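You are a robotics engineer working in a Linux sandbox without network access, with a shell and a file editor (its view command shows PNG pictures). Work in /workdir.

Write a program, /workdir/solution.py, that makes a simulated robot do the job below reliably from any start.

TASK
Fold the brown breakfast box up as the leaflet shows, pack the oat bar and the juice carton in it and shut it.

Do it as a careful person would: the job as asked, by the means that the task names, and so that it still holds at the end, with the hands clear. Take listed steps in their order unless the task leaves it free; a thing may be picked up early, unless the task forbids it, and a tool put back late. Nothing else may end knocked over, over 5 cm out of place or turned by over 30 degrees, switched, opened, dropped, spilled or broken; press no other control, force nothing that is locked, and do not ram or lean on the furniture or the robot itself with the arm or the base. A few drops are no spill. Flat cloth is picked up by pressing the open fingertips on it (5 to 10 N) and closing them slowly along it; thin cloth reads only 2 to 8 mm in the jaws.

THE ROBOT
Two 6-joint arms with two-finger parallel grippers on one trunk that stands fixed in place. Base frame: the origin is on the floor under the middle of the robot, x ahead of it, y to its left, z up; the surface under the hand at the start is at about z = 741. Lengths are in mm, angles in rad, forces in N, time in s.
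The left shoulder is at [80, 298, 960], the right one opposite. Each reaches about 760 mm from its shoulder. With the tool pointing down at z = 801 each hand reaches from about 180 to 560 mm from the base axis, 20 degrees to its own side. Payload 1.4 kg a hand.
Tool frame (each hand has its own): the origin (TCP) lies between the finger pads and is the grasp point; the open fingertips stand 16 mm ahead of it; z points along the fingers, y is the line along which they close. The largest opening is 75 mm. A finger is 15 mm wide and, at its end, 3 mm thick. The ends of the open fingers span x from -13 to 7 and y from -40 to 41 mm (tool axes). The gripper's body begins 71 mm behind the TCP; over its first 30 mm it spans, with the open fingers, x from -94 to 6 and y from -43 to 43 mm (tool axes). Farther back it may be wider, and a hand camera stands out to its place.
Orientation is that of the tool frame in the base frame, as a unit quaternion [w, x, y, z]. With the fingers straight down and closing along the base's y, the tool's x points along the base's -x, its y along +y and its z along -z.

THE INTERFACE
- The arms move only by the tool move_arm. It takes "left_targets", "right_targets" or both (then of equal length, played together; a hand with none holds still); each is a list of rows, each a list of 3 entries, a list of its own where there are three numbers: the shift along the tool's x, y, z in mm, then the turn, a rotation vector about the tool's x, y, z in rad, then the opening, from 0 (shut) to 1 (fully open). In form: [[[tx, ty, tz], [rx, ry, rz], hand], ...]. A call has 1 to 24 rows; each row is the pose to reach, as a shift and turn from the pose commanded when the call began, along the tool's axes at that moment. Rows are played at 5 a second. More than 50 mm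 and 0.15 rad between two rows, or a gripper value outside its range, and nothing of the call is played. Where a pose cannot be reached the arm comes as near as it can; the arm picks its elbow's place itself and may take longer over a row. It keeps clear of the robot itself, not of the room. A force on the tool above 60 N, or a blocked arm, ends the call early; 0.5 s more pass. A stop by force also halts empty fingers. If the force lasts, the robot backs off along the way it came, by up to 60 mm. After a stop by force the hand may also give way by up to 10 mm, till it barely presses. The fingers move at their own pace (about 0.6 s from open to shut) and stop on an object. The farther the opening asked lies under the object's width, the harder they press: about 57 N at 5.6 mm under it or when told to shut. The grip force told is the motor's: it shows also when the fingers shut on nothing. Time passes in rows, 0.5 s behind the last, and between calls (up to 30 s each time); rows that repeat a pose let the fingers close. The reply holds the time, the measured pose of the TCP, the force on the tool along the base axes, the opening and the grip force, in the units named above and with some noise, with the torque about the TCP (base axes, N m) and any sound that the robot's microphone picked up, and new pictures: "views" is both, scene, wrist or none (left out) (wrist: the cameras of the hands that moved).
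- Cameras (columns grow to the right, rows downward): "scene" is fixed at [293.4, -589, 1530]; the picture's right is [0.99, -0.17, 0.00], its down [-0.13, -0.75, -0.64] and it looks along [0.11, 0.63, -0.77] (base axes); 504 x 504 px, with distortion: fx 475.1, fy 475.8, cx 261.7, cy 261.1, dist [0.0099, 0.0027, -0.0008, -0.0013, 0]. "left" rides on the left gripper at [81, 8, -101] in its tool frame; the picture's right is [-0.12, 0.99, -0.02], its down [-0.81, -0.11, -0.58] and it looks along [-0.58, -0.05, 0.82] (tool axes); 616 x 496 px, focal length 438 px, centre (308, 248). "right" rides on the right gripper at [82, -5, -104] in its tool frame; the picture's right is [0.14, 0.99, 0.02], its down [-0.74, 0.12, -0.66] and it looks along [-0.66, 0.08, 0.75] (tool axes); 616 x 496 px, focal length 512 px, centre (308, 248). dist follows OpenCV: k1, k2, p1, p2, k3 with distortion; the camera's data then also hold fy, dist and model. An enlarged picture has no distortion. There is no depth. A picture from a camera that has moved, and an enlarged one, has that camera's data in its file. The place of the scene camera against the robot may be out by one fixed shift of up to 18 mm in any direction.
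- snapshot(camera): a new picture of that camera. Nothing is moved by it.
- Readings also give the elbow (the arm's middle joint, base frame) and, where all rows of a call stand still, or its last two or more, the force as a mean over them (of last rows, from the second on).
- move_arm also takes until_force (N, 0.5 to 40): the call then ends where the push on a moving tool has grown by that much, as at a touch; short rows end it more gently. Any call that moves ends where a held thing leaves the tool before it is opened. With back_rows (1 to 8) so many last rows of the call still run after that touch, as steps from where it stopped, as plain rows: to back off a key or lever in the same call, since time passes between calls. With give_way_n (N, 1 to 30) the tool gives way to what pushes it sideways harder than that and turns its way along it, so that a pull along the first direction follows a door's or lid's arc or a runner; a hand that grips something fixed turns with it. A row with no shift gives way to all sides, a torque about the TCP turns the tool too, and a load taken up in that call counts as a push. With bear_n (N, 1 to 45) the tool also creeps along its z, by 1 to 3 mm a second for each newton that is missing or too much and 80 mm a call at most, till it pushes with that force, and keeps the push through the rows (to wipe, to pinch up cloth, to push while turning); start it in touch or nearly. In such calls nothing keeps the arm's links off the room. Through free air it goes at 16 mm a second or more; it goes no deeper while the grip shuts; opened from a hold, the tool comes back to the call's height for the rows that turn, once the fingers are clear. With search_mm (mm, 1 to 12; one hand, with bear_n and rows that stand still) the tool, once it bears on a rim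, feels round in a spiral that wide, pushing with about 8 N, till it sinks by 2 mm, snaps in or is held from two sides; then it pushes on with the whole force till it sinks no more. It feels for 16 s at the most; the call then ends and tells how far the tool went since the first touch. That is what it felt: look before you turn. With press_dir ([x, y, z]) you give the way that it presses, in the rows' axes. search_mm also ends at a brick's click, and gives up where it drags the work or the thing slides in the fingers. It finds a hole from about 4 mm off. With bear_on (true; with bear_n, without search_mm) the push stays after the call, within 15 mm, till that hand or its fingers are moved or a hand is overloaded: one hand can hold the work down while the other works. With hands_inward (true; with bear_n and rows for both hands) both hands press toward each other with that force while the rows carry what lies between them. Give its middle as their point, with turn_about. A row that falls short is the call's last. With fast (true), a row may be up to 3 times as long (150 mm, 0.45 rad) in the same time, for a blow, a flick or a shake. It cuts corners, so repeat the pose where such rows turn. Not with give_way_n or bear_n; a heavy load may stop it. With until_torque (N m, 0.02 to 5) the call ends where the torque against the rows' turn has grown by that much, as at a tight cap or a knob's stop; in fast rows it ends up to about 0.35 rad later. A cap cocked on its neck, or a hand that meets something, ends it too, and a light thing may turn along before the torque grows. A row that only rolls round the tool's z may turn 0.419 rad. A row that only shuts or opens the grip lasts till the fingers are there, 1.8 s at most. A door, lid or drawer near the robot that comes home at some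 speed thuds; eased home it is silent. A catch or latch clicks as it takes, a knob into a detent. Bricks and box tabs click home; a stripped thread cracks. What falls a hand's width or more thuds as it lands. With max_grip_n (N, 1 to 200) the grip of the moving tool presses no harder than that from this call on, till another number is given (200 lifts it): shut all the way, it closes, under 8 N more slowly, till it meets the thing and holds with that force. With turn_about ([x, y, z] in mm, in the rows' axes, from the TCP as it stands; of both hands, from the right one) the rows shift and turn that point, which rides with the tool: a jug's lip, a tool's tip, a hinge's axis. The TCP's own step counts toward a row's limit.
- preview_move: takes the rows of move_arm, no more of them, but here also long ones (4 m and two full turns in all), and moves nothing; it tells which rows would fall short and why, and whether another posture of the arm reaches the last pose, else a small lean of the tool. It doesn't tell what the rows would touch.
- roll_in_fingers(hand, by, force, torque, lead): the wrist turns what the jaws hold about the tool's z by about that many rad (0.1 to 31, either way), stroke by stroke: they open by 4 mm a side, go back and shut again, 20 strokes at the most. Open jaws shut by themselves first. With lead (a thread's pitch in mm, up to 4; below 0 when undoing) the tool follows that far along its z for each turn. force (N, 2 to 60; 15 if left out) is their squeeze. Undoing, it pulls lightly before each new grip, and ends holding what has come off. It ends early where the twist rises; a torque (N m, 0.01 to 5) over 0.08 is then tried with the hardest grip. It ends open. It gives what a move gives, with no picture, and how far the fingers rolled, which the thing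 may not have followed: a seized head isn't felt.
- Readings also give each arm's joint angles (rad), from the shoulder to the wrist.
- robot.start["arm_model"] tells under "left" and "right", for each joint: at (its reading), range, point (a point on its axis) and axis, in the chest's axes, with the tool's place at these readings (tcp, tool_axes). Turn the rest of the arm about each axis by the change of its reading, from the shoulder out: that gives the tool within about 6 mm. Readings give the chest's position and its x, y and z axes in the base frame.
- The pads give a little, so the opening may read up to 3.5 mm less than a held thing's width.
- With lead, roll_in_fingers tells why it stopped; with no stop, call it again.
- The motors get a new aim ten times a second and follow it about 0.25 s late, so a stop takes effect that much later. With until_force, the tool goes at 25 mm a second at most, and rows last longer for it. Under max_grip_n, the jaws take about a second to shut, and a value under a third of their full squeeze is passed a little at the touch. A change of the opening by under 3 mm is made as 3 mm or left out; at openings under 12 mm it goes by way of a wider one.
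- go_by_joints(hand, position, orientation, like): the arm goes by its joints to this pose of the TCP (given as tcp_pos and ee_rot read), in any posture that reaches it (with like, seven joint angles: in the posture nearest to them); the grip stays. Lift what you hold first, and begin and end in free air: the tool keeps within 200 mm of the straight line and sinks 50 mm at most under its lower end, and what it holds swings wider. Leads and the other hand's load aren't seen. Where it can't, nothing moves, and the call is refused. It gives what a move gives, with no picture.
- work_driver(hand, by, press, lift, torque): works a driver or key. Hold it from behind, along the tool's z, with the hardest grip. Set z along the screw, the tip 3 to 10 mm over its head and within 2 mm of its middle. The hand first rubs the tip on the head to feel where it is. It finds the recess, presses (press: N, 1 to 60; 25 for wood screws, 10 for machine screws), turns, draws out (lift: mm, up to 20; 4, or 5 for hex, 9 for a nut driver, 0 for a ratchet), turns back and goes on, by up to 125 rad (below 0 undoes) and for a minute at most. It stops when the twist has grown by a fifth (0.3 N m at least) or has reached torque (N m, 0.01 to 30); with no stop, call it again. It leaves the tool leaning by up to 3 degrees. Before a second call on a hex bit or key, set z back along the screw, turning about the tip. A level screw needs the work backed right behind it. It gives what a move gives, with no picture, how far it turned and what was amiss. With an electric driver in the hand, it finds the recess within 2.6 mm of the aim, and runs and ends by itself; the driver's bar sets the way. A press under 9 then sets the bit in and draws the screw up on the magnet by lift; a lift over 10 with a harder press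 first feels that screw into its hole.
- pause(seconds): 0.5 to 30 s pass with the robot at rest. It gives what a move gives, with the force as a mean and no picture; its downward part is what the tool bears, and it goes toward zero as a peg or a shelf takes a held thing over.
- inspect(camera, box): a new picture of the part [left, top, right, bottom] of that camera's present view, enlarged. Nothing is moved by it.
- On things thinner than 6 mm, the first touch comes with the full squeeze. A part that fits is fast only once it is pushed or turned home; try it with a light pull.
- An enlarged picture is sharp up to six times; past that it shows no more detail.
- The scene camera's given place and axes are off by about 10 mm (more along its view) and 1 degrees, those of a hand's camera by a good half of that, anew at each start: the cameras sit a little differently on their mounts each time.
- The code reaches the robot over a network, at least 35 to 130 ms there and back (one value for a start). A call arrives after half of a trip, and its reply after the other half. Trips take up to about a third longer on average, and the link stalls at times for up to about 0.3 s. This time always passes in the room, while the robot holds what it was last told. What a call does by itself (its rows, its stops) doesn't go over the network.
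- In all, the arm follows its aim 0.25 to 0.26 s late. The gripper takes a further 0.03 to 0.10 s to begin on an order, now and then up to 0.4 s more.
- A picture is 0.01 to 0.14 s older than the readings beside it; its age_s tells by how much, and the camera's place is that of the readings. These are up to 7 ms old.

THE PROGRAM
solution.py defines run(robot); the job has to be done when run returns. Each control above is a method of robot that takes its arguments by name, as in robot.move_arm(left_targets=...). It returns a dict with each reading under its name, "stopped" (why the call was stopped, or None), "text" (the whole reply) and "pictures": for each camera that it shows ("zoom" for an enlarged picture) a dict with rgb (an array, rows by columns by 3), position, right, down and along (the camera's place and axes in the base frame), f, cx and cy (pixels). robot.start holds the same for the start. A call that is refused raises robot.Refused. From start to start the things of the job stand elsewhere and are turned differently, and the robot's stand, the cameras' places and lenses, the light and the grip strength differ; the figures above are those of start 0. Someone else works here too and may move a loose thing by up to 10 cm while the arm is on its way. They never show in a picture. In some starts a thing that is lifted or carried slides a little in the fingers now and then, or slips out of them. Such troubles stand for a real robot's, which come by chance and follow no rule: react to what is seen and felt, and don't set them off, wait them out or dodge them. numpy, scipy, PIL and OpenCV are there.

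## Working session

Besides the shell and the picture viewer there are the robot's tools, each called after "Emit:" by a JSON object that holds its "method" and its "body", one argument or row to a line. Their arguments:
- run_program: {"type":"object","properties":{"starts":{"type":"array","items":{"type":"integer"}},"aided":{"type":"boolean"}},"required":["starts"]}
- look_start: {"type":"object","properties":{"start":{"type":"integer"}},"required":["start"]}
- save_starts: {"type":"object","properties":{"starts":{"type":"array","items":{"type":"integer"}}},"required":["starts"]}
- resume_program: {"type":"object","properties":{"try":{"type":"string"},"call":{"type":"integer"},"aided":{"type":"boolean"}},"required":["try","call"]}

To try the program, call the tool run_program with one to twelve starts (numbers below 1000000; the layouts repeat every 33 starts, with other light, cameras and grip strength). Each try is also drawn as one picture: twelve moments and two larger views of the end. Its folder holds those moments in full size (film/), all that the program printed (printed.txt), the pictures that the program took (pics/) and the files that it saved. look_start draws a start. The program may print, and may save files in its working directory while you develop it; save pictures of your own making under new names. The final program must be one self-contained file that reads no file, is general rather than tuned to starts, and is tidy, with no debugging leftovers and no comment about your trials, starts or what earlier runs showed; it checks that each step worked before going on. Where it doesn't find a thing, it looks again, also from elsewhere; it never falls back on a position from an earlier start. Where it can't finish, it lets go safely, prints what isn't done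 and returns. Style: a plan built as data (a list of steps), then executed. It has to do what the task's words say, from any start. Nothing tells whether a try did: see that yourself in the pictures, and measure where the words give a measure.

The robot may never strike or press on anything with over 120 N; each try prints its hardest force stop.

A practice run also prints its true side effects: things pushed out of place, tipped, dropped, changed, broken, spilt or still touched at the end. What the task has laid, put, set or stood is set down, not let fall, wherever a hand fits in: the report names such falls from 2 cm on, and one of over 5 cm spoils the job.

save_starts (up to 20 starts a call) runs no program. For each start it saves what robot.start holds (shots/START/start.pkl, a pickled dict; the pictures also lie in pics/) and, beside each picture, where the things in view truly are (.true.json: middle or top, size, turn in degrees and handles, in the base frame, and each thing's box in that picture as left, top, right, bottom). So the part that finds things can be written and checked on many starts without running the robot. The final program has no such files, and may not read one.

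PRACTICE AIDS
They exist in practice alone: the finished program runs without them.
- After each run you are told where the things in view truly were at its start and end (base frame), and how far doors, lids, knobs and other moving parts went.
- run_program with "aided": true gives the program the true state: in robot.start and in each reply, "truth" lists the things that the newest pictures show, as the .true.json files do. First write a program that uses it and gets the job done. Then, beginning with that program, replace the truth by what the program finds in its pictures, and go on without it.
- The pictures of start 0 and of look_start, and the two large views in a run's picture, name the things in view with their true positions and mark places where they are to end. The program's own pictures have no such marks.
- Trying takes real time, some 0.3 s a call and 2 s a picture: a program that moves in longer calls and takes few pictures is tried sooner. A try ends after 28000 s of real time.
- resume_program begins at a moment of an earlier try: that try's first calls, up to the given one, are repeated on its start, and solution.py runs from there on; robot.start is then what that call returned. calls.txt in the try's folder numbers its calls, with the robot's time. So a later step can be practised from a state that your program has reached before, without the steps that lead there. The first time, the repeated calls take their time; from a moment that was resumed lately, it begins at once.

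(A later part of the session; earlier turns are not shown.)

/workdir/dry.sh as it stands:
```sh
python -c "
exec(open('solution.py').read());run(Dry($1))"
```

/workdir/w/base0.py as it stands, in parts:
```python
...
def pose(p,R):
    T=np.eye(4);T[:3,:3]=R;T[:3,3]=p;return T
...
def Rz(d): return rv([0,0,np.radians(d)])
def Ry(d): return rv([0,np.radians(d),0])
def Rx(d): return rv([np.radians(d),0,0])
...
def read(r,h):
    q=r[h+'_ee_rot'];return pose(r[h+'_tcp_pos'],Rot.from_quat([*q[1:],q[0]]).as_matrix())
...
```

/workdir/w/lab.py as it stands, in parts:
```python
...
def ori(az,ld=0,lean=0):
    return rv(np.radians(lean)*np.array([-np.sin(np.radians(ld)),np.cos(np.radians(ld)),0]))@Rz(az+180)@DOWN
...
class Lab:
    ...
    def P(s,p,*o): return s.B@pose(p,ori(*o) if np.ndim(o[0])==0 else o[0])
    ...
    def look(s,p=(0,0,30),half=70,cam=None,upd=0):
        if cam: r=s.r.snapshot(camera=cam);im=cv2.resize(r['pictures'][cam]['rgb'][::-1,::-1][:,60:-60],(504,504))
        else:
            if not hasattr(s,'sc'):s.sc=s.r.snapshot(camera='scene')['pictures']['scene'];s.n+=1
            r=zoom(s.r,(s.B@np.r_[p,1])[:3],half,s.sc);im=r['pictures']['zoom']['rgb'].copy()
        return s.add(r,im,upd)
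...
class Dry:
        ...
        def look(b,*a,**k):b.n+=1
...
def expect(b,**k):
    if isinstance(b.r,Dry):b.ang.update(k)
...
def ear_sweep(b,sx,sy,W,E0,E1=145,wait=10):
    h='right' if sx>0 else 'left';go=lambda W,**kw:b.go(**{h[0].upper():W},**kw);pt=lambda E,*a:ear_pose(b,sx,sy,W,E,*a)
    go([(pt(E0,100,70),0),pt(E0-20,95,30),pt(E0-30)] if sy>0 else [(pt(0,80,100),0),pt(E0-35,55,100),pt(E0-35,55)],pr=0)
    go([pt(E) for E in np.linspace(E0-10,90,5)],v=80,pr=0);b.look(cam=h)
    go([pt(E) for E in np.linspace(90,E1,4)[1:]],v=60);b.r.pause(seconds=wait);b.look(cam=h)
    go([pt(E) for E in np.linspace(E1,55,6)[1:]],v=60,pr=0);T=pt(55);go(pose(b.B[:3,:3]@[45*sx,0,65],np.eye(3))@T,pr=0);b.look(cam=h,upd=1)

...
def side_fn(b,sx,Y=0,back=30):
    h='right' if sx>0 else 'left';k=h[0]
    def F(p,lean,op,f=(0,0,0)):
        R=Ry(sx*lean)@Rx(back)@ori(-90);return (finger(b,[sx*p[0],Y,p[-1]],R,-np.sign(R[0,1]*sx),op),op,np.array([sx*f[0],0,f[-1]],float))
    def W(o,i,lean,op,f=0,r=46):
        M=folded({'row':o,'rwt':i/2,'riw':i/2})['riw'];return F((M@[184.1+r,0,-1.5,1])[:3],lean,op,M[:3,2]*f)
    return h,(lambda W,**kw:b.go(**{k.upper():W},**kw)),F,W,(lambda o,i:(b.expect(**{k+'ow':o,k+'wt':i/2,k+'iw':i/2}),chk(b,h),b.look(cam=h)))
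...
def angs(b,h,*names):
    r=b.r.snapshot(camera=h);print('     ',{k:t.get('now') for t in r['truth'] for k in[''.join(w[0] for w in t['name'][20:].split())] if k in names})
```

Emit:
{"method": "resume_program", "body": {
  "try": "041_start6",
  "call": 160,
  "aided": true
}}

```text
start 6: the program ran to its end; ended at 369 s after 24 calls; force stops 0; side effects: togo left back ear is still touched; togo right side is still touched; togo right inner is still touched; togo right roll is still touched; picture: runs/050_start6/film.png
truly, at the start (base frame, mm): brown breakfast box middle [405.0, 51.0, 734.0], turned -86.0 degrees; oat bar middle [398.0, 422.0, 742.0], turned -111.0 degrees; brown breakfast box inside top [409.0, 51.0, 735.0], turned -86.0 degrees; juice carton middle [639.0, -189.0, 748.0], turned -176.0 degrees; brown breakfast box left front ear middle [297.0, 179.0, 734.0], turned to -0.0 degrees (shut 90.0, open 0.0); brown breakfast box left outer wall middle [396.0, 194.0, 734.0], turned to 0.0 degrees (shut 90.0, open 0.0); brown breakfast box left wall top middle [393.0, 231.0, 734.0], turned to 0.0 degrees (shut 90.0, open 0.0); brown breakfast box left inner wall middle [391.0, 269.0, 734.0], turned to 0.0 degrees (shut 90.0, open 0.0); brown breakfast box front wall middle [304.0, 45.0, 734.0], turned to 0.0 degrees (shut 90.0, open 0.0); brown breakfast box left back ear middle [496.0, 192.0, 734.0], turned to 0.0 degrees (shut 90.0, open 0.0); brown breakfast box back wall middle [506.0, 57.0, 734.0], turned to -0.0 degrees (shut 90.0, open 0.0); brown breakfast box right inner wall middle [418.0, -167.0, 734.0], turned to 0.0 degrees (shut 90.0, open 0.0); brown breakfast box right front ear middle [314.0,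 -90.0, 734.0], turned to -0.0 degrees (shut 90.0, open 0.0); brown breakfast box right outer wall middle [414.0, -92.0, 734.0], turned to 0.0 degrees (shut 90.0, open 0.0); brown breakfast box right wall top middle [416.0, -130.0, 734.0], turned to 0.0 degrees (shut 90.0, open 0.0); brown breakfast box left lid wing middle [598.0, 186.0, 734.0], turned to 0.0 degrees (shut 90.0, open 0.0)
truly, at the end (base frame, mm): brown breakfast box middle [437.0, -9.0, 734.0], turned -82.0 degrees; oat bar middle [398.0, 422.0, 742.0], turned -111.0 degrees; juice carton middle [639.0, -189.0, 748.0], turned -176.0 degrees; brown breakfast box right outer wall middle [453.0, -116.0, 769.0], turned to 89.2 degrees (shut 90.0, open 0.0); brown breakfast box left back ear middle [486.0, 135.0, 767.0], turned to -6.0 degrees (shut 90.0, open 0.0); brown breakfast box right wall top middle [452.0, -113.0, 804.0], turned to 74.6 degrees (shut 90.0, open 0.0); brown breakfast box right front ear middle [415.0, -118.0, 768.0], turned to 89.5 degrees (shut 90.0, open 0.0); brown breakfast box left outer wall middle [416.0, 133.0, 734.0], turned to 0.5 degrees (shut 90.0, open 0.0); brown breakfast box left lid wing middle [484.0, 123.0, 869.0], turned to 0.0 degrees (shut 90.0, open 0.0); brown breakfast box left wall top middle [410.0, 170.0, 735.0], turned to 1.2 degrees (shut 90.0, open 0.0); brown breakfast box left inner wall middle [405.0, 207.0, 736.0], turned to 0.8 degrees (shut 90.0, open 0.0); brown breakfast box back wall middle [502.0, 1.0, 769.0], turned to 90.4 degrees (shut 90.0, open 0.0); brown breakfast box right lid wing middle [518.0, -121.0, 869.0], turned to 3.2 degrees (shut 90.0, open 0.0); brown breakfast box front wall middle [370.0, -19.0, 768.0], turned to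 88.1 degrees (shut 90.0, open 0.0); brown breakfast box lid middle [502.0, 1.0, 868.0], turned to -0.2 degrees (shut 90.0, open 0.0); brown breakfast box left front ear middle [331.0, 104.0, 767.0], turned to -41.8 degrees (shut 90.0, open 0.0)
truly, parts that move: brown breakfast box left front ear turns from 90 (shut) to 0 (open) degrees: -0 at the start, -41.8 to -0 on the way, -41.8 at the end; brown breakfast box left outer wall turns from 90 (shut) to 0 (open) degrees: 0 at the start, 0 to 0.5 on the way, 0.5 at the end; brown breakfast box left wall top turns from 90 (shut) to 0 (open) degrees: 0 at the start, 0 to 1.2 on the way, 1.2 at the end; brown breakfast box left inner wall turns from 90 (shut) to 0 (open) degrees: 0 at the start, 0 to 0.8 on the way, 0.8 at the end; brown breakfast box front wall turns from 90 (shut) to 0 (open) degrees: 0 at the start, 0 to 88.1 on the way, 88.1 at the end; brown breakfast box left back ear turns from 90 (shut) to 0 (open) degrees: 0 at the start, -6 to 0 on the way, -6 at the end; brown breakfast box back wall turns from 90 (shut) to 0 (open) degrees: -0 at the start, -0 to 90.4 on the way, 90.4 at the end; brown breakfast box right inner wall turns from 90 (shut) to 0 (open) degrees: 0 at the start, 0 to 91.7 on the way, 82.4 at the end
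resumed (np.float64(0.7999999999999545), '/workdir/runs/041_start6/state.pkl')
1 r [102.  20.  22.] err [-2.5 -9.6 -4.9] f [0.8 0.6 1.3] op 27.0
3 r [102.  20.  22.] err [-0.8  1.8  0.4] f [ 0.1 -0.2  0.4] op 26.5
      {'row': 88.9, 'rwt': 80.8, 'bw': 90.2, 'fw': 88.1}
4 r [102.  20.  16.] err [-1.1  2.6  2.2] f [ 0.  -0.5  0.5] op 26.5
      {'row': 88.9, 'rwt': 82.1, 'bw': 90.2, 'fw': 88.1}
5 r [102.  20.  12.] err [-1.8  3.8  4.7] f [-0.  -0.4  0.3] op 26.2
      {'row': 89.0, 'rwt': 86.4, 'bw': 90.3, 'fw': 88.1}
   # 6  box [3.1 4.1 0. ] 2.1 t0 bw=90 fw=88 lbe=-6 lfe=-42 rfe=90 rlw=3 row=89 rwt=86
7 r [104.  20.  12.] err [-2.   3.7  5.7] f [ 0.5 -4.   5.5] op 17.3
      {'row': 89.7, 'rwt': 75.4, 'bw': 90.3, 'fw': 88.1}
8 r [104.  20.  12.] err [-1.9  3.7  5.8] f [ 0.5 -4.1  5.6] op 17.6
      {'row': 89.4, 'rwt': 75.5, 'bw': 90.3, 'fw': 88.1}
9 r [104.  20.  12.] err [-2.   1.6  3.9] f [ 0.7 -4.7 -1.2] op 17.6
      {'row': 89.4, 'rwt': 75.5, 'bw': 90.3, 'fw': 88.1}
10 r [104.  20.  12.] err [-1.  -3.2 -0.2] f [ 0.4 -3.9 -8.9] op 17.6
      {'row': 89.4, 'rwt': 75.5, 'bw': 90.3, 'fw': 88.1}
11 r [104.  20.  12.] err [-1.1 -6.4 -5.7] f [  0.6  -3.9 -16.7] op 17.6
      {'row': 89.3, 'rwt': 75.5, 'bw': 90.3, 'fw': 88.1}
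   # 12  box [3.1 4.5 0. ] 2.3 t0 rwt=76
13 r [104.  20.  12.] err [-1.7  3.5  5.9] f [ 0.5 -4.2  5.8] op 17.6
14 r [104.  20.  12.] err [-2.5  4.2  6.8] f [ 0.4 -3.2  4.2] op 19.7
      {'row': 89.2, 'rwt': 74.6, 'bw': 90.4, 'fw': 88.1}
   # 15  box [3.1 4.5 0. ] 2.3 t0
```

View /workdir/w/m.png

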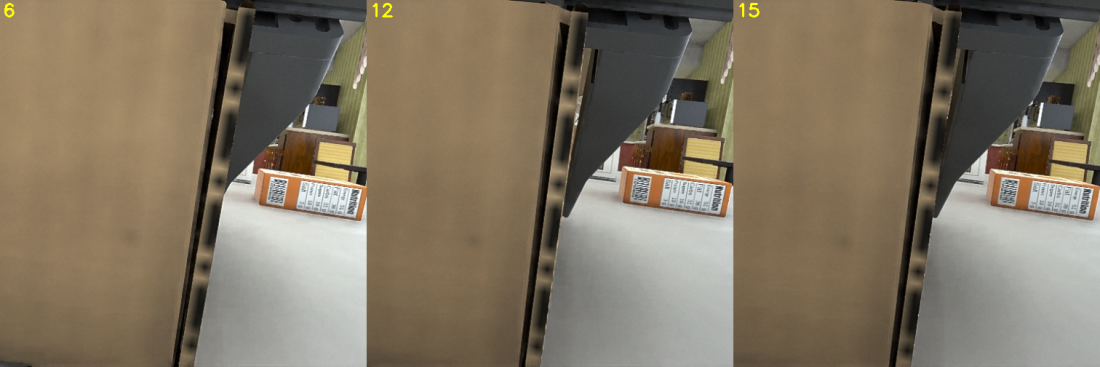

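```bash
cd /workdir; cat > solution.py <<'E'
exec(open('/workdir/w/lab.py').read())
def run(robot):
    b=Lab(robot);P=b.P
    h,go,F,W,ex=side_fn(b,1,15,38);z=lambda:angs(b,'right','row','rwt','riw','bw','fw');b.look(cam=h,upd=1)
    go([W(90,30,42,0,1.5),W(90,50,30,20,1.5),W(90,70,15,50,2),W(90,90,10,75,2),W(90,105,8,70,2),W(90,120,4,64,2),W(90,135,0,58,2)],v=60);z()
    go(F([68,24],0,54,[0,-2]),v=40);z();b.look(cam=h)
    go([F([108-o/2-c,zz],0,o) for o,zz,c in((42,24,18),(32,24,13),(22,25,8),(14,26,5))],hold=2);z()
    go(F([104,26],0,0),hold=3);z();b.look(cam=h)
    go((None,13),hold=2);z()
    go([F([98,15],0,13),(None,13,[0,0,-18])],v=25);z()
    go((None,0,[0,0,-18]),hold=3);z()
    go((None,0,[0,0,-18]),hold=3,max_grip_n=4);z()
    b.look(cam=h);go((None,0));go((None,20),hold=4,max_grip_n=200);z()
    go(F([94,110],0,20));b.look(cam=h)
E
```

```text
(no output)
```

Emit:
{"method": "resume_program", "body": {
  "try": "039_start6",
  "call": 151,
  "aided": true
}}

```text
start 6: the program ran to its end; ended at 362 s after 25 calls; force stops 0; side effects: togo left back ear is still touched; picture: runs/051_start6/film.png
truly, at the start (base frame, mm): brown breakfast box middle [405.0, 51.0, 734.0], turned -86.0 degrees; oat bar middle [398.0, 422.0, 742.0], turned -111.0 degrees; brown breakfast box inside top [409.0, 51.0, 735.0], turned -86.0 degrees; juice carton middle [639.0, -189.0, 748.0], turned -176.0 degrees; brown breakfast box left front ear middle [297.0, 179.0, 734.0], turned to -0.0 degrees (shut 90.0, open 0.0); brown breakfast box left outer wall middle [396.0, 194.0, 734.0], turned to 0.0 degrees (shut 90.0, open 0.0); brown breakfast box left wall top middle [393.0, 231.0, 734.0], turned to 0.0 degrees (shut 90.0,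 open 0.0); brown breakfast box left inner wall middle [391.0, 269.0, 734.0], turned to 0.0 degrees (shut 90.0, open 0.0); brown breakfast box front wall middle [304.0, 45.0, 734.0], turned to 0.0 degrees (shut 90.0, open 0.0); brown breakfast box left back ear middle [496.0, 192.0, 734.0], turned to 0.0 degrees (shut 90.0, open 0.0); brown breakfast box back wall middle [506.0, 57.0, 734.0], turned to -0.0 degrees (shut 90.0, open 0.0); brown breakfast box right inner wall middle [418.0, -167.0, 734.0], turned to 0.0 degrees (shut 90.0, open 0.0); brown breakfast box right front ear middle [314.0, -90.0, 734.0], turned to -0.0 degrees (shut 90.0, open 0.0); brown breakfast box right outer wall middle [414.0, -92.0, 734.0], turned to 0.0 degrees (shut 90.0, open 0.0); brown breakfast box right wall top middle [416.0, -130.0, 734.0], turned to 0.0 degrees (shut 90.0, open 0.0); brown breakfast box left lid wing middle [598.0, 186.0, 734.0], turned to 0.0 degrees (shut 90.0, open 0.0)
truly, at the end (base frame, mm): brown breakfast box middle [432.0, -6.0, 734.0], turned -84.0 degrees; oat bar middle [398.0, 422.0, 742.0], turned -111.0 degrees; brown breakfast box inside top [436.0, -6.0, 736.0], turned -84.0 degrees; juice carton middle [639.0, -189.0, 748.0], turned -176.0 degrees; brown breakfast box left back ear middle [486.0, 135.0, 767.0], turned to -3.6 degrees (shut 90.0, open 0.0); brown breakfast box right wall top middle [443.0, -111.0, 804.0], turned to 74.4 degrees (shut 90.0, open 0.0); brown breakfast box right lid wing middle [510.0, -122.0, 869.0], turned to 3.2 degrees (shut 90.0, open 0.0); brown breakfast box left outer wall middle [417.0, 136.0, 734.0], turned to 0.5 degrees (shut 90.0, open 0.0); brown breakfast box right inner wall middle [443.0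, -107.0, 771.0], turned to 104.7 degrees (shut 90.0, open 0.0); brown breakfast box right outer wall middle [444.0, -114.0, 769.0], turned to 89.8 degrees (shut 90.0, open 0.0); brown breakfast box left lid wing middle [485.0, 123.0, 869.0], turned to 0.0 degrees (shut 90.0, open 0.0); brown breakfast box left wall top middle [413.0, 174.0, 735.0], turned to 1.2 degrees (shut 90.0, open 0.0); brown breakfast box left inner wall middle [409.0, 211.0, 736.0], turned to 0.8 degrees (shut 90.0, open 0.0); brown breakfast box lid middle [498.0, 1.0, 868.0], turned to -0.2 degrees (shut 90.0, open 0.0); brown breakfast box back wall middle [498.0, 1.0, 769.0], turned to 90.2 degrees (shut 90.0, open 0.0); brown breakfast box front wall middle [364.0, -13.0, 768.0], turned to 86.7 degrees (shut 90.0, open 0.0)
truly, parts that move: brown breakfast box left front ear turns from 90 (shut) to 0 (open) degrees: -0 at the start, -0 to -0 on the way, -0 at the end; brown breakfast box left outer wall turns from 90 (shut) to 0 (open) degrees: 0 at the start, 0 to 0.6 on the way, 0.5 at the end; brown breakfast box left wall top turns from 90 (shut) to 0 (open) degrees: 0 at the start, 0 to 1.2 on the way, 1.2 at the end; brown breakfast box left inner wall turns from 90 (shut) to 0 (open) degrees: 0 at the start, 0 to 0.8 on the way, 0.8 at the end; brown breakfast box front wall turns from 90 (shut) to 0 (open) degrees: 0 at the start, 0 to 88.1 on the way, 86.7 at the end; brown breakfast box left back ear turns from 90 (shut) to 0 (open) degrees: 0 at the start, -3.6 to 0 on the way, -3.6 at the end; brown breakfast box back wall turns from 90 (shut) to 0 (open) degrees: -0 at the start, -0 to 90.3 on the way, 90.2 at the end; brown breakfast box right inner wall turns from 90 (shut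) to 0 (open) degrees: 0 at the start, 0 to 111.7 on the way, 104.7 at the end
resumed (np.float64(1.5000000000000426), '/workdir/runs/039_start6/state.pkl')
   # 1  box [6.5 1.7 0. ] 5.3 t0 bw=90 lbe=-3 rfe=90 riw=9 rlw=3 row=90 rwt=10
2 r [96.5 15.  42.8] err [-5.2  1.3  5.6] f [ 1.9  0.2 -1.4] op 58.3
      {'riw': 74.0, 'rwt': 53.1, 'row': 83.1, 'bw': 89.9, 'fw': 88.1}
3 r [95. 15. 24.] err [-1.7 -4.1 -4.2] f [ 0.6  0.3 -1.9] op 54.3
      {'riw': 71.9, 'row': 87.9, 'rwt': 76.7, 'bw': 90.0, 'fw': 88.1}
   # 4  box [-0.1 -0.2  0. ] -0.2 t0 fw=88 riw=72 row=88 rwt=77
5 r [103.  15.  26.] err [ 0.2 -2.4 -3.6] f [ 0.5 -1.4  2.3] op 15.1
      {'riw': 101.4, 'row': 89.6, 'rwt': 72.1, 'bw': 90.2, 'fw': 88.1}
6 r [104.  15.  26.] err [ 1.5 -2.4 -3.5] f [ 0.2 -1.5  2.6] op 8.4
      {'row': 90.0, 'riw': 111.1, 'rwt': 69.0, 'bw': 90.2, 'fw': 87.0}
   # 7  box [-0.3 -0.2  0. ] -0.2 t0 riw=111 row=90 rwt=69
8 r [104.  15.  26.] err [ 0.4 -2.  -3.3] f [ 0.5 -2.3  3.8] op 11.3
      {'row': 90.0, 'riw': 108.2, 'rwt': 69.2, 'bw': 90.1, 'fw': 87.0}
9 r [104.5  15.   15. ] err [-0.1 -7.1 -5.6] f [  0.9  -2.8 -11.7] op 11.3
      {'row': 89.9, 'riw': 108.4, 'rwt': 69.5, 'bw': 90.2, 'fw': 87.0}
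10 r [104.5  15.   15. ] err [-0.2 -7.7 -5.7] f [  0.9  -2.6 -12. ] op 8.6
      {'row': 90.1, 'riw': 111.7, 'rwt': 68.3, 'bw': 90.3, 'fw': 86.7}
11 r [104.5  15.   15. ] err [ 0.3 -7.8 -6.1] f [  0.8  -2.8 -11.6] op 9.2
      {'row': 89.9, 'riw': 106.8, 'rwt': 73.3, 'bw': 90.3, 'fw': 86.7}
   # 12  box [-0.3  0.   0. ] -0.1 t0 riw=107 rwt=73
13 r [104.5  15.   15. ] err [ 1.1 -2.2 -1.5] f [ 0.2 -1.9  3.4] op 9.2
14 r [104.5  15.   15. ] err [-0.3 -1.4 -1.1] f [ 0.4 -1.9  3.1] op 20.2
      {'row': 89.8, 'riw': 104.8, 'rwt': 74.4, 'bw': 90.2, 'fw': 86.7}
15 r [104.  15. 110.] err [-1.7  3.3  1.7] f [ 0.5 -2.7  2.9] op 20.2
   # 16  box [-0.3  0.   0. ] -0.1 t0 riw=105
```

View /workdir/w/m.png

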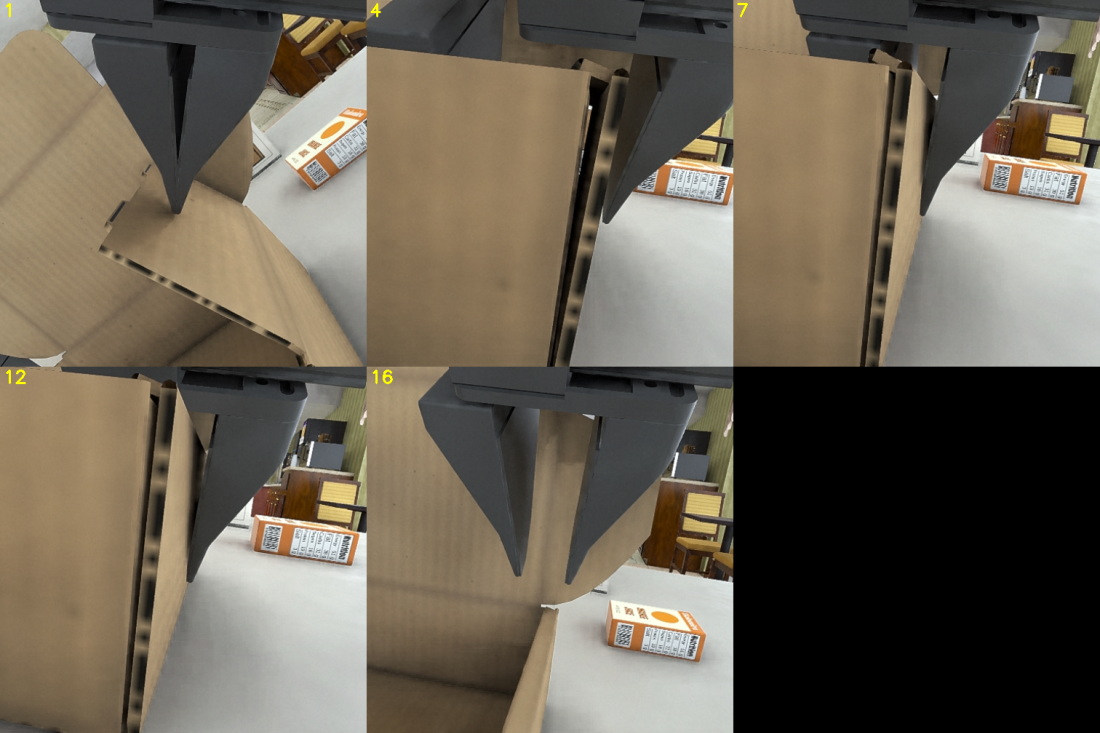

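```bash
cd /workdir; cat > solution.py <<'E'
exec(open('/workdir/w/lab.py').read())
def run(robot):
    b=Lab(robot);P=b.P
    h,go,F,W,ex=side_fn(b,1,24,47);z=lambda:angs(b,'right','row','rwt','riw','bw','fw')
    go(F([97.5,32],0,13),v=25);z()
    go([F([97.5,21],0,13),(None,13,[0,0,-15])],v=25);z();b.look(cam=h)
    go((None,0,[0,0,-15]),hold=3,max_grip_n=12);z()
    go((None,0,[0,0,-15]),hold=3,max_grip_n=4);z()
    go((None,16,[0,0,-15]),hold=3);z()
    go((None,16,[0,0,-28]),hold=3);z()
    b.look(cam=h);go((None,16));go((None,20),hold=4,max_grip_n=200);z()
    go(F([94,110],0,20));b.look(cam=h)
E
sed -n 162,166p runs/051_start6/calls.txt
```

```text
162 348.9 s snapshot
163 350.6 s move_arm
164 350.7 s snapshot
165 352.9 s move_arm
166 353.0 s snapshot
```

Emit:
{"method": "resume_program", "body": {
  "try": "051_start6",
  "call": 164,
  "aided": true
}}

```text
start 6: the program ran to its end; ended at 367 s after 19 calls; force stops 0; side effects: togo left back ear is still touched; picture: runs/052_start6/film.png
truly, at the start (base frame, mm): brown breakfast box middle [405.0, 51.0, 734.0], turned -86.0 degrees; oat bar middle [398.0, 422.0, 742.0], turned -111.0 degrees; brown breakfast box inside top [409.0, 51.0, 735.0], turned -86.0 degrees; juice carton middle [639.0, -189.0, 748.0], turned -176.0 degrees; brown breakfast box left front ear middle [297.0, 179.0, 734.0], turned to -0.0 degrees (shut 90.0, open 0.0); brown breakfast box left outer wall middle [396.0, 194.0, 734.0], turned to 0.0 degrees (shut 90.0, open 0.0); brown breakfast box left wall top middle [393.0, 231.0, 734.0], turned to 0.0 degrees (shut 90.0, open 0.0); brown breakfast box left inner wall middle [391.0, 269.0, 734.0], turned to 0.0 degrees (shut 90.0, open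 0.0); brown breakfast box front wall middle [304.0, 45.0, 734.0], turned to 0.0 degrees (shut 90.0, open 0.0); brown breakfast box left back ear middle [496.0, 192.0, 734.0], turned to 0.0 degrees (shut 90.0, open 0.0); brown breakfast box back wall middle [506.0, 57.0, 734.0], turned to -0.0 degrees (shut 90.0, open 0.0); brown breakfast box right inner wall middle [418.0, -167.0, 734.0], turned to 0.0 degrees (shut 90.0, open 0.0); brown breakfast box right front ear middle [314.0, -90.0, 734.0], turned to -0.0 degrees (shut 90.0, open 0.0); brown breakfast box right outer wall middle [414.0, -92.0, 734.0], turned to 0.0 degrees (shut 90.0, open 0.0); brown breakfast box right wall top middle [416.0, -130.0, 734.0], turned to 0.0 degrees (shut 90.0, open 0.0); brown breakfast box left lid wing middle [598.0, 186.0, 734.0], turned to 0.0 degrees (shut 90.0, open 0.0)
truly, at the end (base frame, mm): brown breakfast box middle [434.0, -7.0, 734.0], turned -83.0 degrees; oat bar middle [398.0, 422.0, 742.0], turned -111.0 degrees; juice carton middle [639.0, -189.0, 748.0], turned -176.0 degrees; brown breakfast box left back ear middle [486.0, 135.0, 767.0], turned to -4.4 degrees (shut 90.0, open 0.0); brown breakfast box right wall top middle [446.0, -111.0, 804.0], turned to 69.5 degrees (shut 90.0, open 0.0); brown breakfast box right lid wing middle [512.0, -121.0, 869.0], turned to 3.2 degrees (shut 90.0, open 0.0); brown breakfast box left outer wall middle [417.0, 135.0, 734.0], turned to 0.5 degrees (shut 90.0, open 0.0); brown breakfast box right inner wall middle [446.0, -107.0, 771.0], turned to 108.4 degrees (shut 90.0, open 0.0); brown breakfast box right outer wall middle [447.0, -115.0, 769.0], turned to 89.8 degrees (shut 90.0, open 0.0); brown breakfast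 box left lid wing middle [485.0, 123.0, 869.0], turned to 0.0 degrees (shut 90.0, open 0.0); brown breakfast box left wall top middle [412.0, 173.0, 735.0], turned to 1.2 degrees (shut 90.0, open 0.0); brown breakfast box left inner wall middle [408.0, 210.0, 736.0], turned to 0.8 degrees (shut 90.0, open 0.0); brown breakfast box lid middle [499.0, 1.0, 868.0], turned to -0.2 degrees (shut 90.0, open 0.0); brown breakfast box back wall middle [500.0, 1.0, 769.0], turned to 90.3 degrees (shut 90.0, open 0.0); brown breakfast box front wall middle [366.0, -15.0, 768.0], turned to 87.0 degrees (shut 90.0, open 0.0); brown breakfast box tuck flap middle [499.0, 1.0, 964.0], turned to -0.0 degrees (shut 90.0, open 0.0)
truly, parts that move: brown breakfast box left front ear turns from 90 (shut) to 0 (open) degrees: -0 at the start, -0 to -0 on the way, -0 at the end; brown breakfast box left outer wall turns from 90 (shut) to 0 (open) degrees: 0 at the start, 0 to 0.6 on the way, 0.5 at the end; brown breakfast box left wall top turns from 90 (shut) to 0 (open) degrees: 0 at the start, 0 to 1.2 on the way, 1.2 at the end; brown breakfast box left inner wall turns from 90 (shut) to 0 (open) degrees: 0 at the start, 0 to 0.8 on the way, 0.8 at the end; brown breakfast box front wall turns from 90 (shut) to 0 (open) degrees: 0 at the start, 0 to 88.1 on the way, 87 at the end; brown breakfast box left back ear turns from 90 (shut) to 0 (open) degrees: 0 at the start, -4.4 to 0 on the way, -4.4 at the end; brown breakfast box back wall turns from 90 (shut) to 0 (open) degrees: -0 at the start, -0 to 90.3 on the way, 90.3 at the end; brown breakfast box right inner wall turns from 90 (shut) to 0 (open) degrees: 0 at the start, 0 to 111.1 on the way, 108.4 at the end
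resumed (np.float64(0.599999999999838), '/workdir/runs/051_start6/state.pkl')
1 r [104.  24.  32.] err [  0.2 -11.6  -9.9] f [ 0.8 -1.1  4.1] op 11.3
      {'row': 89.8, 'riw': 108.3, 'rwt': 69.4, 'bw': 90.1, 'fw': 87.0}
2 r [104.  24.  21.] err [  0.7 -13.7  -4.3] f [ -0.1   3.8 -16.8] op 11.3
      {'row': 90.3, 'riw': 108.8, 'rwt': 68.9, 'bw': 90.3, 'fw': 87.0}
   # 3  box [0.4 0.9 0. ] 0.5 t0 bw=90 fw=87 lbe=-4 rfe=90 riw=109 rlw=3 row=90 rwt=69
4 r [104.  24.  21.] err [  0.2 -14.1  -4.6] f [ -0.1   4.5 -17.7] op 10.5
      {'row': 90.4, 'riw': 109.0, 'rwt': 68.9, 'bw': 90.3, 'fw': 87.0}
5 r [104.  24.  21.] err [  0.3 -14.1  -4.6] f [ -0.1   4.8 -18.2] op 10.5
      {'row': 90.4, 'riw': 109.2, 'rwt': 68.9, 'bw': 90.3, 'fw': 87.0}
6 r [104.  24.  21.] err [ -0.6 -13.4  -4.5] f [  0.1   4.2 -17.4] op 16.5
      {'riw': 108.3, 'row': 89.8, 'rwt': 69.9, 'bw': 90.3, 'fw': 87.0}
7 r [104.  24.  21.] err [  1.  -20.9 -14. ] f [  1.    2.  -27.5] op 16.2
      {'riw': 108.0, 'row': 89.8, 'rwt': 70.1, 'bw': 90.3, 'fw': 87.0}
   # 8  box [0.6 0.9 0. ] 0.6 t0
9 r [104.  24.  21.] err [-0.  -4.7  1.3] f [-0.8  6.2 -6.7] op 16.5
10 r [104.  24.  21.] err [-1.1 -2.8  1.8] f [-0.7  5.9 -6.7] op 20.5
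      {'riw': 108.4, 'row': 89.8, 'rwt': 69.6, 'bw': 90.3, 'fw': 87.0}
11 r [104.  24. 110.] err [-1.7  1.   3.8] f [-0.3  3.3 -3.8] op 20.5
   # 12  box [0.9 1.7 0. ] 0.8 t0
```

```bash
cd /workdir; cat > solution.py <<'E'
exec(open('/workdir/w/lab.py').read())
def run(robot):
    b=Lab(robot);P=b.P
    h,go,F,W,ex=side_fn(b,1,24,45);z=lambda:angs(b,'right','row','rwt','riw','bw','fw')
    go((None,0,[0,0,-15]),hold=3,max_grip_n=200);z()
    go((None,0,[0,0,-15]),hold=3,max_grip_n=4);z()
    go((None,16,[0,0,-15]),hold=3);z()
    go((None,16,[0,0,-25]),hold=3);z()
    b.look(cam=h);go((None,16));go((None,20),hold=4,max_grip_n=200);z()
    go(F([94,110],0,20));b.look(cam=h)
    b.go(L=[(None,25),(None,25),b.a['left'].goal@pose([0,0,-80],np.eye(3))],v=80);b.look(cam='left',upd=1)
E
```

```text
(no output)
```

Emit:
{"method": "resume_program", "body": {
  "try": "052_start6",
  "call": 169,
  "aided": true
}}

```text
start 6: the program ran to its end; ended at 369 s after 16 calls; force stops 0; side effects: none; picture: runs/053_start6/film.png
truly, at the start (base frame, mm): brown breakfast box middle [405.0, 51.0, 734.0], turned -86.0 degrees; oat bar middle [398.0, 422.0, 742.0], turned -111.0 degrees; brown breakfast box inside top [409.0, 51.0, 735.0], turned -86.0 degrees; juice carton middle [639.0, -189.0, 748.0], turned -176.0 degrees; brown breakfast box left front ear middle [297.0, 179.0, 734.0], turned to -0.0 degrees (shut 90.0, open 0.0); brown breakfast box left outer wall middle [396.0, 194.0, 734.0], turned to 0.0 degrees (shut 90.0, open 0.0); brown breakfast box left wall top middle [393.0, 231.0, 734.0], turned to 0.0 degrees (shut 90.0, open 0.0); brown breakfast box left inner wall middle [391.0, 269.0, 734.0], turned to 0.0 degrees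 (shut 90.0, open 0.0); brown breakfast box front wall middle [304.0, 45.0, 734.0], turned to 0.0 degrees (shut 90.0, open 0.0); brown breakfast box left back ear middle [496.0, 192.0, 734.0], turned to 0.0 degrees (shut 90.0, open 0.0); brown breakfast box back wall middle [506.0, 57.0, 734.0], turned to -0.0 degrees (shut 90.0, open 0.0); brown breakfast box right inner wall middle [418.0, -167.0, 734.0], turned to 0.0 degrees (shut 90.0, open 0.0); brown breakfast box right front ear middle [314.0, -90.0, 734.0], turned to -0.0 degrees (shut 90.0, open 0.0); brown breakfast box right outer wall middle [414.0, -92.0, 734.0], turned to 0.0 degrees (shut 90.0, open 0.0); brown breakfast box right wall top middle [416.0, -130.0, 734.0], turned to 0.0 degrees (shut 90.0, open 0.0); brown breakfast box left lid wing middle [598.0, 186.0, 734.0], turned to 0.0 degrees (shut 90.0, open 0.0)
truly, at the end (base frame, mm): brown breakfast box middle [434.0, -7.0, 734.0], turned -83.0 degrees; oat bar middle [398.0, 422.0, 742.0], turned -111.0 degrees; juice carton middle [639.0, -189.0, 748.0], turned -176.0 degrees; brown breakfast box right wall top middle [446.0, -111.0, 803.0], turned to 91.4 degrees (shut 90.0, open 0.0); brown breakfast box right lid wing middle [512.0, -121.0, 869.0], turned to 3.2 degrees (shut 90.0, open 0.0); brown breakfast box left lid wing middle [485.0, 123.0, 869.0], turned to 0.1 degrees (shut 90.0, open 0.0); brown breakfast box right inner wall middle [446.0, -107.0, 769.0], turned to 88.0 degrees (shut 90.0, open 0.0); brown breakfast box right outer wall middle [447.0, -114.0, 769.0], turned to 89.6 degrees (shut 90.0, open 0.0); brown breakfast box left back ear middle [485.0, 135.0, 767.0], turned to -1.3 degrees (shut 90.0, open 0.0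); brown breakfast box lid middle [499.0, 1.0, 868.0], turned to -0.1 degrees (shut 90.0, open 0.0); brown breakfast box left wall top middle [413.0, 173.0, 735.0], turned to 1.2 degrees (shut 90.0, open 0.0); brown breakfast box left inner wall middle [409.0, 210.0, 736.0], turned to 0.8 degrees (shut 90.0, open 0.0); brown breakfast box left outer wall middle [417.0, 135.0, 734.0], turned to 0.5 degrees (shut 90.0, open 0.0); brown breakfast box back wall middle [500.0, 1.0, 769.0], turned to 90.3 degrees (shut 90.0, open 0.0); brown breakfast box front wall middle [367.0, -14.0, 768.0], turned to 88.2 degrees (shut 90.0, open 0.0); brown breakfast box tuck flap middle [499.0, 1.0, 964.0], turned to -0.0 degrees (shut 90.0, open 0.0)
truly, parts that move: brown breakfast box left front ear turns from 90 (shut) to 0 (open) degrees: -0 at the start, -41.8 to -0 on the way, -41.8 at the end; brown breakfast box left outer wall turns from 90 (shut) to 0 (open) degrees: 0 at the start, 0 to 0.5 on the way, 0.5 at the end; brown breakfast box left wall top turns from 90 (shut) to 0 (open) degrees: 0 at the start, 0 to 1.2 on the way, 1.2 at the end; brown breakfast box left inner wall turns from 90 (shut) to 0 (open) degrees: 0 at the start, 0 to 0.8 on the way, 0.8 at the end; brown breakfast box front wall turns from 90 (shut) to 0 (open) degrees: 0 at the start, 0 to 88.2 on the way, 88.2 at the end; brown breakfast box left back ear turns from 90 (shut) to 0 (open) degrees: 0 at the start, -4.5 to 0 on the way, -1.3 at the end; brown breakfast box back wall turns from 90 (shut) to 0 (open) degrees: -0 at the start, -0 to 90.3 on the way, 90.3 at the end; brown breakfast box right inner wall turns from 90 (shut) to 0 (open) degrees: 0 at the start, 0 to 108.8 on the way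, 88 at the end
resumed (np.float64(0.6999999999999318), '/workdir/runs/052_start6/state.pkl')
1 r [104.  24.  21.] err [  1.  -13.9  -4.6] f [ -0.1   4.  -17.2] op 8.4
      {'row': 90.3, 'rwt': 69.8, 'bw': 90.3, 'fw': 87.0}
   !! 2 ['heard: click, click'] None
2 r [104.  24.  21.] err [  1.2 -13.9  -5.5] f [ -0.1   4.5 -17.9] op 9.5
      {'row': 89.7, 'rwt': 80.1, 'bw': 90.3, 'fw': 87.5}
3 r [104.  24.  21.] err [ -0.2 -13.2  -6. ] f [ -0.    5.5 -19.4] op 16.2
      {'row': 89.9, 'rwt': 88.4, 'bw': 90.3, 'fw': 88.1}
4 r [104.  24.  21.] err [  1.8 -19.9 -15.1] f [  0.8   3.3 -26.6] op 16.2
      {'row': 89.6, 'rwt': 91.5, 'bw': 90.3, 'fw': 88.1}
   # 5  box [0.4 0.9 0. ] 0.5 t0 bw=90 fw=88 lbe=-4 lfe=-42 rfe=90 rlw=3 row=90 rwt=92
6 r [104.  24.  21.] err [ 0.9 -5.7 -1.1] f [-0.8  6.3 -6.8] op 16.5
7 r [104.  24.  21.] err [ 0.1 -4.4 -0.6] f [-0.8  6.5 -7.4] op 20.5
      {'row': 89.6, 'rwt': 91.5, 'bw': 90.3, 'fw': 88.2}
8 r [104.  24. 110.] err [-4.9  6.8  8.6] f [ 0.4 -0.  -1.4] op 20.5
   # 9  box [0.7 1.7 0. ] 0.8 t0 riw=88
10 l [-180.5   75.2   98.4] err [0.3 1.3 0.4] f [-0.1 -0.2 -0.2] op 25.1
   # 11  box [0.5 1.7 0. ] 0.7 t0 lbe=-1
```

```bash
cd /workdir; tail -1 runs/053_start6/calls.txt; cat >> w/lab.py <<'E'
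def side_wall(b,sx,G,fhold=6):
    """G: holder tip pose in box frame"""
    o='L' if sx>0 else 'R';k='r' if sx>0 else 'l'
    h,go,F,W,ex=side_fn(b,sx,15,38);z=lambda:angs(b,h,k+'ow',k+'wt',k+'iw','bw','fw') if not isinstance(b.r,Dry) else 0
    tilt=lambda a:b.B@pose([-108*sx,0,0],Ry(-a*sx))@pose([108*sx,0,0],np.eye(3))@G
    F0=side_fn(b,sx,0,25)[2]
    b.go(**{o:(tilt(7),0),k.upper():[F0([275,60],45,0),F0([268,10],52,0)]});b.look(cam=h)
    go(F0([232,10],52,0),v=60);b.go(**{o:(tilt(-1),0,[0,0,-fhold]),k.upper():F0([225,30],55,0)},v=60)
    go([W(20,35,58,0,.5),W(40,30,58,0,1),W(60,20,55,0,1),W(78,12,52,0,1),W(90,10,50,0,1.5)],v=80);ex(90,10)
    go([W(90,30,42,0,1.5),W(90,50,30,20,1.5),W(90,70,15,50,2),W(90,90,10,75,2),W(90,105,8,70,2),W(90,120,4,64,2),W(90,135,0,58,2),F([68,26],0,54,[0,-2])],v=60);z();b.expect(**{k+'wt':90,k+'iw':90})
    go([F([108-o/2-c,zz],0,o) for o,zz,c in((42,26,18),(32,26,13),(22,27,8),(14,28,5))],hold=1)
    go(F([104,28],0,0),hold=3);z();go((None,14),hold=1)
    F=side_fn(b,sx,24,46)[2]
    go([F([97.5,32],0,14),F([97.5,21],0,14),(None,14,[0,0,-15])],v=25);z()
    go((None,0,[0,0,-15]),hold=3,max_grip_n=200)
    go((None,0,[0,0,-15]),hold=3,max_grip_n=4)
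    go((None,18,[0,0,-20]),hold=3,max_grip_n=200);z()
    go([(None,24),F([93,110],0,24)]);b.look(cam=h,upd=1)
E
cat > solution.py <<'E'
exec(open('/workdir/w/lab.py').read())
def run(robot):
    b=Lab(robot);P=b.P;b.expect(fw=88,bw=90,lfe=-42,rfe=90,rbe=90,row=90,rwt=90,riw=90)
    G=pose([105,0,35],Rx(30)@ori(-90))
    b.go(R=[(b.B@G@pose([0,0,-70],np.eye(3)),30),b.B@G]);b.go(R=(None,0),hold=3)
    b.B=pose([425,0,b.B[2,3]],Rz(-90));b.go(R=(b.B@G,0,[0,0,-4]),v=40,w=.2)
    b.go(L=P([-220,20,120],-65,190,40));b.look(cam='left',upd=1)
    ear_sweep(b,-1,1,90,0);b.expect(lbe=80)
    ear_sweep(b,-1,-1,88,-42);b.expect(lfe=80)
    side_wall(b,-1,G)
    b.go(R=[(None,0),(None,30),(None,30),b.B@G@pose([0,0,-70],np.eye(3))]);b.look(cam='right',upd=1)
E
sh dry.sh "'053',185"
```

```text
185 368.9 s snapshot
  gap 2 r rfe:-2f7@0.1 rbe:-1f2@0.1 row:-5f34@0.1 rwt:-5f41@0.1 riw:-5f23@0.1
  gap 3 r rfe:-4f23@0.7 rbe:-4f18@0.4 row:-5f41@0.1 rwt:-8f41@0.4 riw:-8f41@0.6
  gap 7 l lbe:-5f23@0.3
  gap 9 l llw:3body@0.9
  gap 11 l lbe:6f49@1.0 llw:3body@0.1
  gap 15 l lfe:-7f34@0.3
  gap 17 l lbe:1f58@1.0
  gap 19 l lbe:2f58@0.0
  gap 22 l table:7f2@1.0
  gap 22 r rfe:-6f28@0.5 rbe:-2f2@0.2 row:-7f34@0.8 rwt:-8f41@0.3 riw:-8f41@0.3
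  gap 24 l table:7f2@0.9 liw:4f2@0.9
  gap 25 l liw:7f2@0.2
  gap 25 r rfe:-6f28@0.3 rbe:-2f2@0.7 row:-6f34@1.0 rwt:-8f41@0.5 riw:-8f41@0.5
  END  gap 27 l liw:-2f2@0.3
  gap 29 l lfe:5f34@1.0 lbe:5f23@1.0 low:7f2@0.5 lwt:2f2@0.5 liw:-15L6@1.0
  gap 30 l lfe:-6f34@0.3 lbe:-5f23@0.2 low:-2f41@0.5 lwt:-2f41@0.3 liw:4f2@0.8
  gap 31 l lfe:-2f41@0.2 lbe:1f28@0.2 low:-6f41@0.1 lwt:-6f41@0.1 liw:-4f14@0.2
  gap 32 l lfe:-5f34@0.2 lbe:-5f23@0.2 low:1f41@0.2 lwt:1f41@0.2 liw:3f2@0.2
  gap 33 l lfe:-5f49@0.6 lbe:-6f28@0.3 low:1f41@0.0 lwt:1f41@0.0 liw:3f2@1.0
  gap 34 l lfe:-7f49@0.1 lbe:-3f34@0.1 low:-5f58@0.1 lwt:-5f49@0.1 liw:-4f18@0.1
  gap 35 l lfe:-7f49@0.1 lbe:-3f34@0.1 low:-5f58@0.1 lwt:-5f49@0.1 liw:-4f18@0.1
  gap 36 l lfe:-3f49@0.1 lbe:-4f28@0.1 low:4f58@0.1 lwt:4f49@0.1 liw:5f2@0.4
  gap 37 l lfe:-0f49@0.6 lbe:-1f28@0.7 low:7f41@0.7 lwt:7f41@0.7 liw:7f2@0.8
  gap 39 r rfe:-2f28@0.3 rbe:-1f2@0.3 row:-6f34@0.3 rwt:-6f41@0.3 riw:-4f14@0.0
```

Emit:
{"method": "resume_program", "body": {
  "try": "053_start6",
  "call": 185,
  "aided": true
}}

```text
start 6: the program ran to its end; ended at 449 s after 45 calls; force stops 0; side effects: none; picture: runs/054_start6/film.png
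truly, at the start (base frame, mm): brown breakfast box middle [405.0, 51.0, 734.0], turned -86.0 degrees; oat bar middle [398.0, 422.0, 742.0], turned -111.0 degrees; brown breakfast box inside top [409.0, 51.0, 735.0], turned -86.0 degrees; juice carton middle [639.0, -189.0, 748.0], turned -176.0 degrees; brown breakfast box left front ear middle [297.0, 179.0, 734.0], turned to -0.0 degrees (shut 90.0, open 0.0); brown breakfast box left outer wall middle [396.0, 194.0, 734.0], turned to 0.0 degrees (shut 90.0, open 0.0); brown breakfast box left wall top middle [393.0, 231.0, 734.0], turned to 0.0 degrees (shut 90.0, open 0.0); brown breakfast box left inner wall middle [391.0, 269.0, 734.0], turned to 0.0 degrees (shut 90.0, open 0.0); brown breakfast box front wall middle [304.0, 45.0, 734.0], turned to 0.0 degrees (shut 90.0, open 0.0); brown breakfast box left back ear middle [496.0, 192.0, 734.0], turned to 0.0 degrees (shut 90.0, open 0.0); brown breakfast box back wall middle [506.0, 57.0, 734.0], turned to -0.0 degrees (shut 90.0, open 0.0); brown breakfast box right inner wall middle [418.0, -167.0, 734.0], turned to 0.0 degrees (shut 90.0, open 0.0); brown breakfast box right front ear middle [314.0, -90.0, 734.0], turned to -0.0 degrees (shut 90.0, open 0.0); brown breakfast box right outer wall middle [414.0, -92.0, 734.0], turned to 0.0 degrees (shut 90.0, open 0.0); brown breakfast box right wall top middle [416.0, -130.0, 734.0], turned to 0.0 degrees (shut 90.0, open 0.0); brown breakfast box left lid wing middle [598.0, 186.0, 734.0], turned to 0.0 degrees (shut 90.0, open 0.0)
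truly, at the end (base frame, mm): brown breakfast box middle [436.0, -7.0, 734.0], turned -92.0 degrees; juice carton middle [639.0, -189.0, 748.0], turned -176.0 degrees; brown breakfast box left wall top middle [440.0, 98.0, 803.0], turned to 85.2 degrees (shut 90.0, open 0.0); brown breakfast box right wall top middle [432.0, -113.0, 803.0], turned to 90.3 degrees (shut 90.0, open 0.0); brown breakfast box left lid wing middle [510.0, 113.0, 869.0], turned to 0.1 degrees (shut 90.0, open 0.0); brown breakfast box right front ear middle [395.0, -111.0, 768.0], turned to 89.6 degrees (shut 90.0, open 0.0); brown breakfast box right inner wall middle [432.0, -109.0, 769.0], turned to 89.2 degrees (shut 90.0, open 0.0); brown breakfast box right outer wall middle [431.0, -116.0, 769.0], turned to 89.6 degrees (shut 90.0, open 0.0); brown breakfast box left inner wall middle [440.0, 94.0, 770.0], turned to 94.2 degrees (shut 90.0, open 0.0); brown breakfast box left outer wall middle [440.0, 101.0, 769.0], turned to 89.6 degrees (shut 90.0, open 0.0); brown breakfast box right lid wing middle [499.0, -133.0, 869.0], turned to 3.2 degrees (shut 90.0, open 0.0); brown breakfast box lid middle [505.0, -10.0, 868.0], turned to 0.3 degrees (shut 90.0, open 0.0); brown breakfast box front wall middle [369.0, -5.0, 768.0], turned to 88.7 degrees (shut 90.0, open 0.0); brown breakfast box back wall middle [503.0, -10.0, 769.0], turned to 88.7 degrees (shut 90.0, open 0.0); brown breakfast box tuck flap middle [507.0, -10.0, 964.0], turned to 0.0 degrees (shut 90.0, open 0.0); leaflet middle [849.0, 74.0, 865.0], turned -87.0 degrees
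truly, parts that move: brown breakfast box left front ear turns from 90 (shut) to 0 (open) degrees: -0 at the start, -41.8 to 142.9 on the way, 89.6 at the end; brown breakfast box left outer wall turns from 90 (shut) to 0 (open) degrees: 0 at the start, 0 to 90.3 on the way, 89.6 at the end; brown breakfast box left wall top turns from 90 (shut) to 0 (open) degrees: 0 at the start, 0 to 85.2 on the way, 85.2 at the end; brown breakfast box left inner wall turns from 90 (shut) to 0 (open) degrees: 0 at the start, 0 to 111.3 on the way, 94.2 at the end; brown breakfast box front wall turns from 90 (shut) to 0 (open) degrees: 0 at the start, 0 to 88.7 on the way, 88.7 at the end; brown breakfast box left back ear turns from 90 (shut) to 0 (open) degrees: 0 at the start, -4.5 to 137.6 on the way, 89.6 at the end; brown breakfast box back wall turns from 90 (shut) to 0 (open) degrees: -0 at the start, -0 to 90.3 on the way, 88.7 at the end; brown breakfast box right inner wall turns from 90 (shut) to 0 (open) degrees: 0 at the start, 0 to 89.3 on the way, 89.2 at the end
tart6/state.pkl')
1 r [105.  -0.  35.] err [ 1.3 -5.8 -4. ] f [ 0.1  0.7 -0.1] op 30.5
2 r [105.  -0.  35.] err [-0.6 -2.3 -2.6] f [ 0.4 -0.1  0.7] op 8.6
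3 r [105.   0.  35.] err [ 2.3  0.2 -2.1] f [-0.4 -0.7 -2.5] op 8.6
4 l [-220.   20.  120.] err [ 1.7 -3.2 -1.8] f [-0.8  0.4  0.7] op 25.1
   # 5  box [3.4 6.6 0. ] -0.3 t0 bw=90 fw=88 rbe=90 rfe=90 riw=89 rlw=3 row=90 rwt=91
   # 8  box [ 0.2 -1.4  0. ] 0.2 t0 lbe=89 lfe=-42
9 l [-68.8  36.3  21.5] err [-1.1 -9.6 -7.9] f [ 1.9  2.9 -2.7] op 0.0
   # 10  box [ 0.4 -0.8  0. ] -0.2 t0 lbe=137
   # 13  box [ 0.4 -0.8  0. ] -0.2 t0 lbe=81
   # 16  box [0.4 0.6 0. ] -0.4 t0 lfe=86
17 l [-68.8 -37.   22.5] err [-3.8  2.5 -0.4] f [ 1.8 -0.3 -0.6] op 0.0
   # 18  box [0.6 0.6 0. ] -0.5 t0 lfe=143
   # 21  box [1.  0.6 0. ] -0.4 t0 lfe=85
22 l [-268.    0.   10.] err [ 3.8 -8.6 -4.4] f [-0.8  1.2  0.8] op 0.0
22 r [109.3   0.   35.1] err [ 1.2 -2.2 -1.5] f [-0.2  0.9 -1.1] op 8.6
   # 23  box [ 1.6  0.8 11. ] 0.9 t6
24 l [-232.    0.   10.] err [-1.4 -1.9 -2.1] f [ 1.1  1.  -0.4] op 0.0
25 l [-225.   -0.   30.] err [-4.  -0.7 -2.9] f [1.8 1.  0. ] op 0.0
25 r [104.4   0.   34.9] err [ 0.9 -5.3 -3.6] f [ 0.4 -0.2 -4.3] op 8.6
26 l [-102.7   15.   123.1] err [ 1.2 -3.3 -4. ] f [ 2.3  1.4 -1.2] op 0.0
   # 27  box [1.6 2.4 0. ] -0.3 t0 bw=88 lbe=90 lfe=90 liw=6 low=90 lwt=6
28 l [-95.  15.  26.] err [ 1.6 -0.8 -1.6] f [-0.9 -1.5  0.4] op 54.0
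      {'liw': 71.9, 'low': 87.7, 'lwt': 75.5, 'bw': 88.1, 'fw': 88.3}
29 l [-103.   15.   28.] err [ 1.3  0.8 -1.4] f [-0.8 -1.8  2.2] op 15.4
30 l [-104.   15.   28.] err [-0.3  0.6 -1.2] f [-0.3 -0.8  0.6] op 8.4
      {'liw': 110.3, 'low': 90.0, 'lwt': 69.7, 'fw': 87.1, 'bw': 87.0}
31 l [-104.   15.   28.] err [ 1.5  0.4 -1.3] f [-0.8 -1.7  2.2] op 12.7
32 l [-104.5   24.    21. ] err [  1.6 -10.   -4.6] f [ -0.3   2.7 -16. ] op 12.7
      {'low': 89.9, 'liw': 106.1, 'lwt': 69.8, 'fw': 87.1, 'bw': 87.1}
33 l [-104.5   24.    21. ] err [  0.1 -10.2  -4.6] f [ -0.2   2.4 -15.5] op 8.4
   !! 34 ['heard: click, click'] None
34 l [-104.5   24.    21. ] err [  0.4 -10.3  -5.9] f [ -0.3   2.4 -15.6] op 9.2
35 l [-104.5   24.    21. ] err [  2.1 -14.1  -9.4] f [ -0.9   2.7 -20.3] op 18.1
      {'liw': 94.8, 'low': 89.6, 'lwt': 84.6, 'fw': 88.1, 'bw': 88.0}
36 l [-105.   24.  110.] err [5.3 1.7 6.9] f [-0.1  2.  -2.8] op 24.0
   # 37  box [2.7 4.2 0. ] -1.5 t0 liw=94 lwt=85
38 r [105.  -35.   95.6] err [-1.1  4.2  1.4] f [ 0.  -1.   0.9] op 29.7
   # 39  box [-0.2  0.2  0. ] 0.2 t0
```

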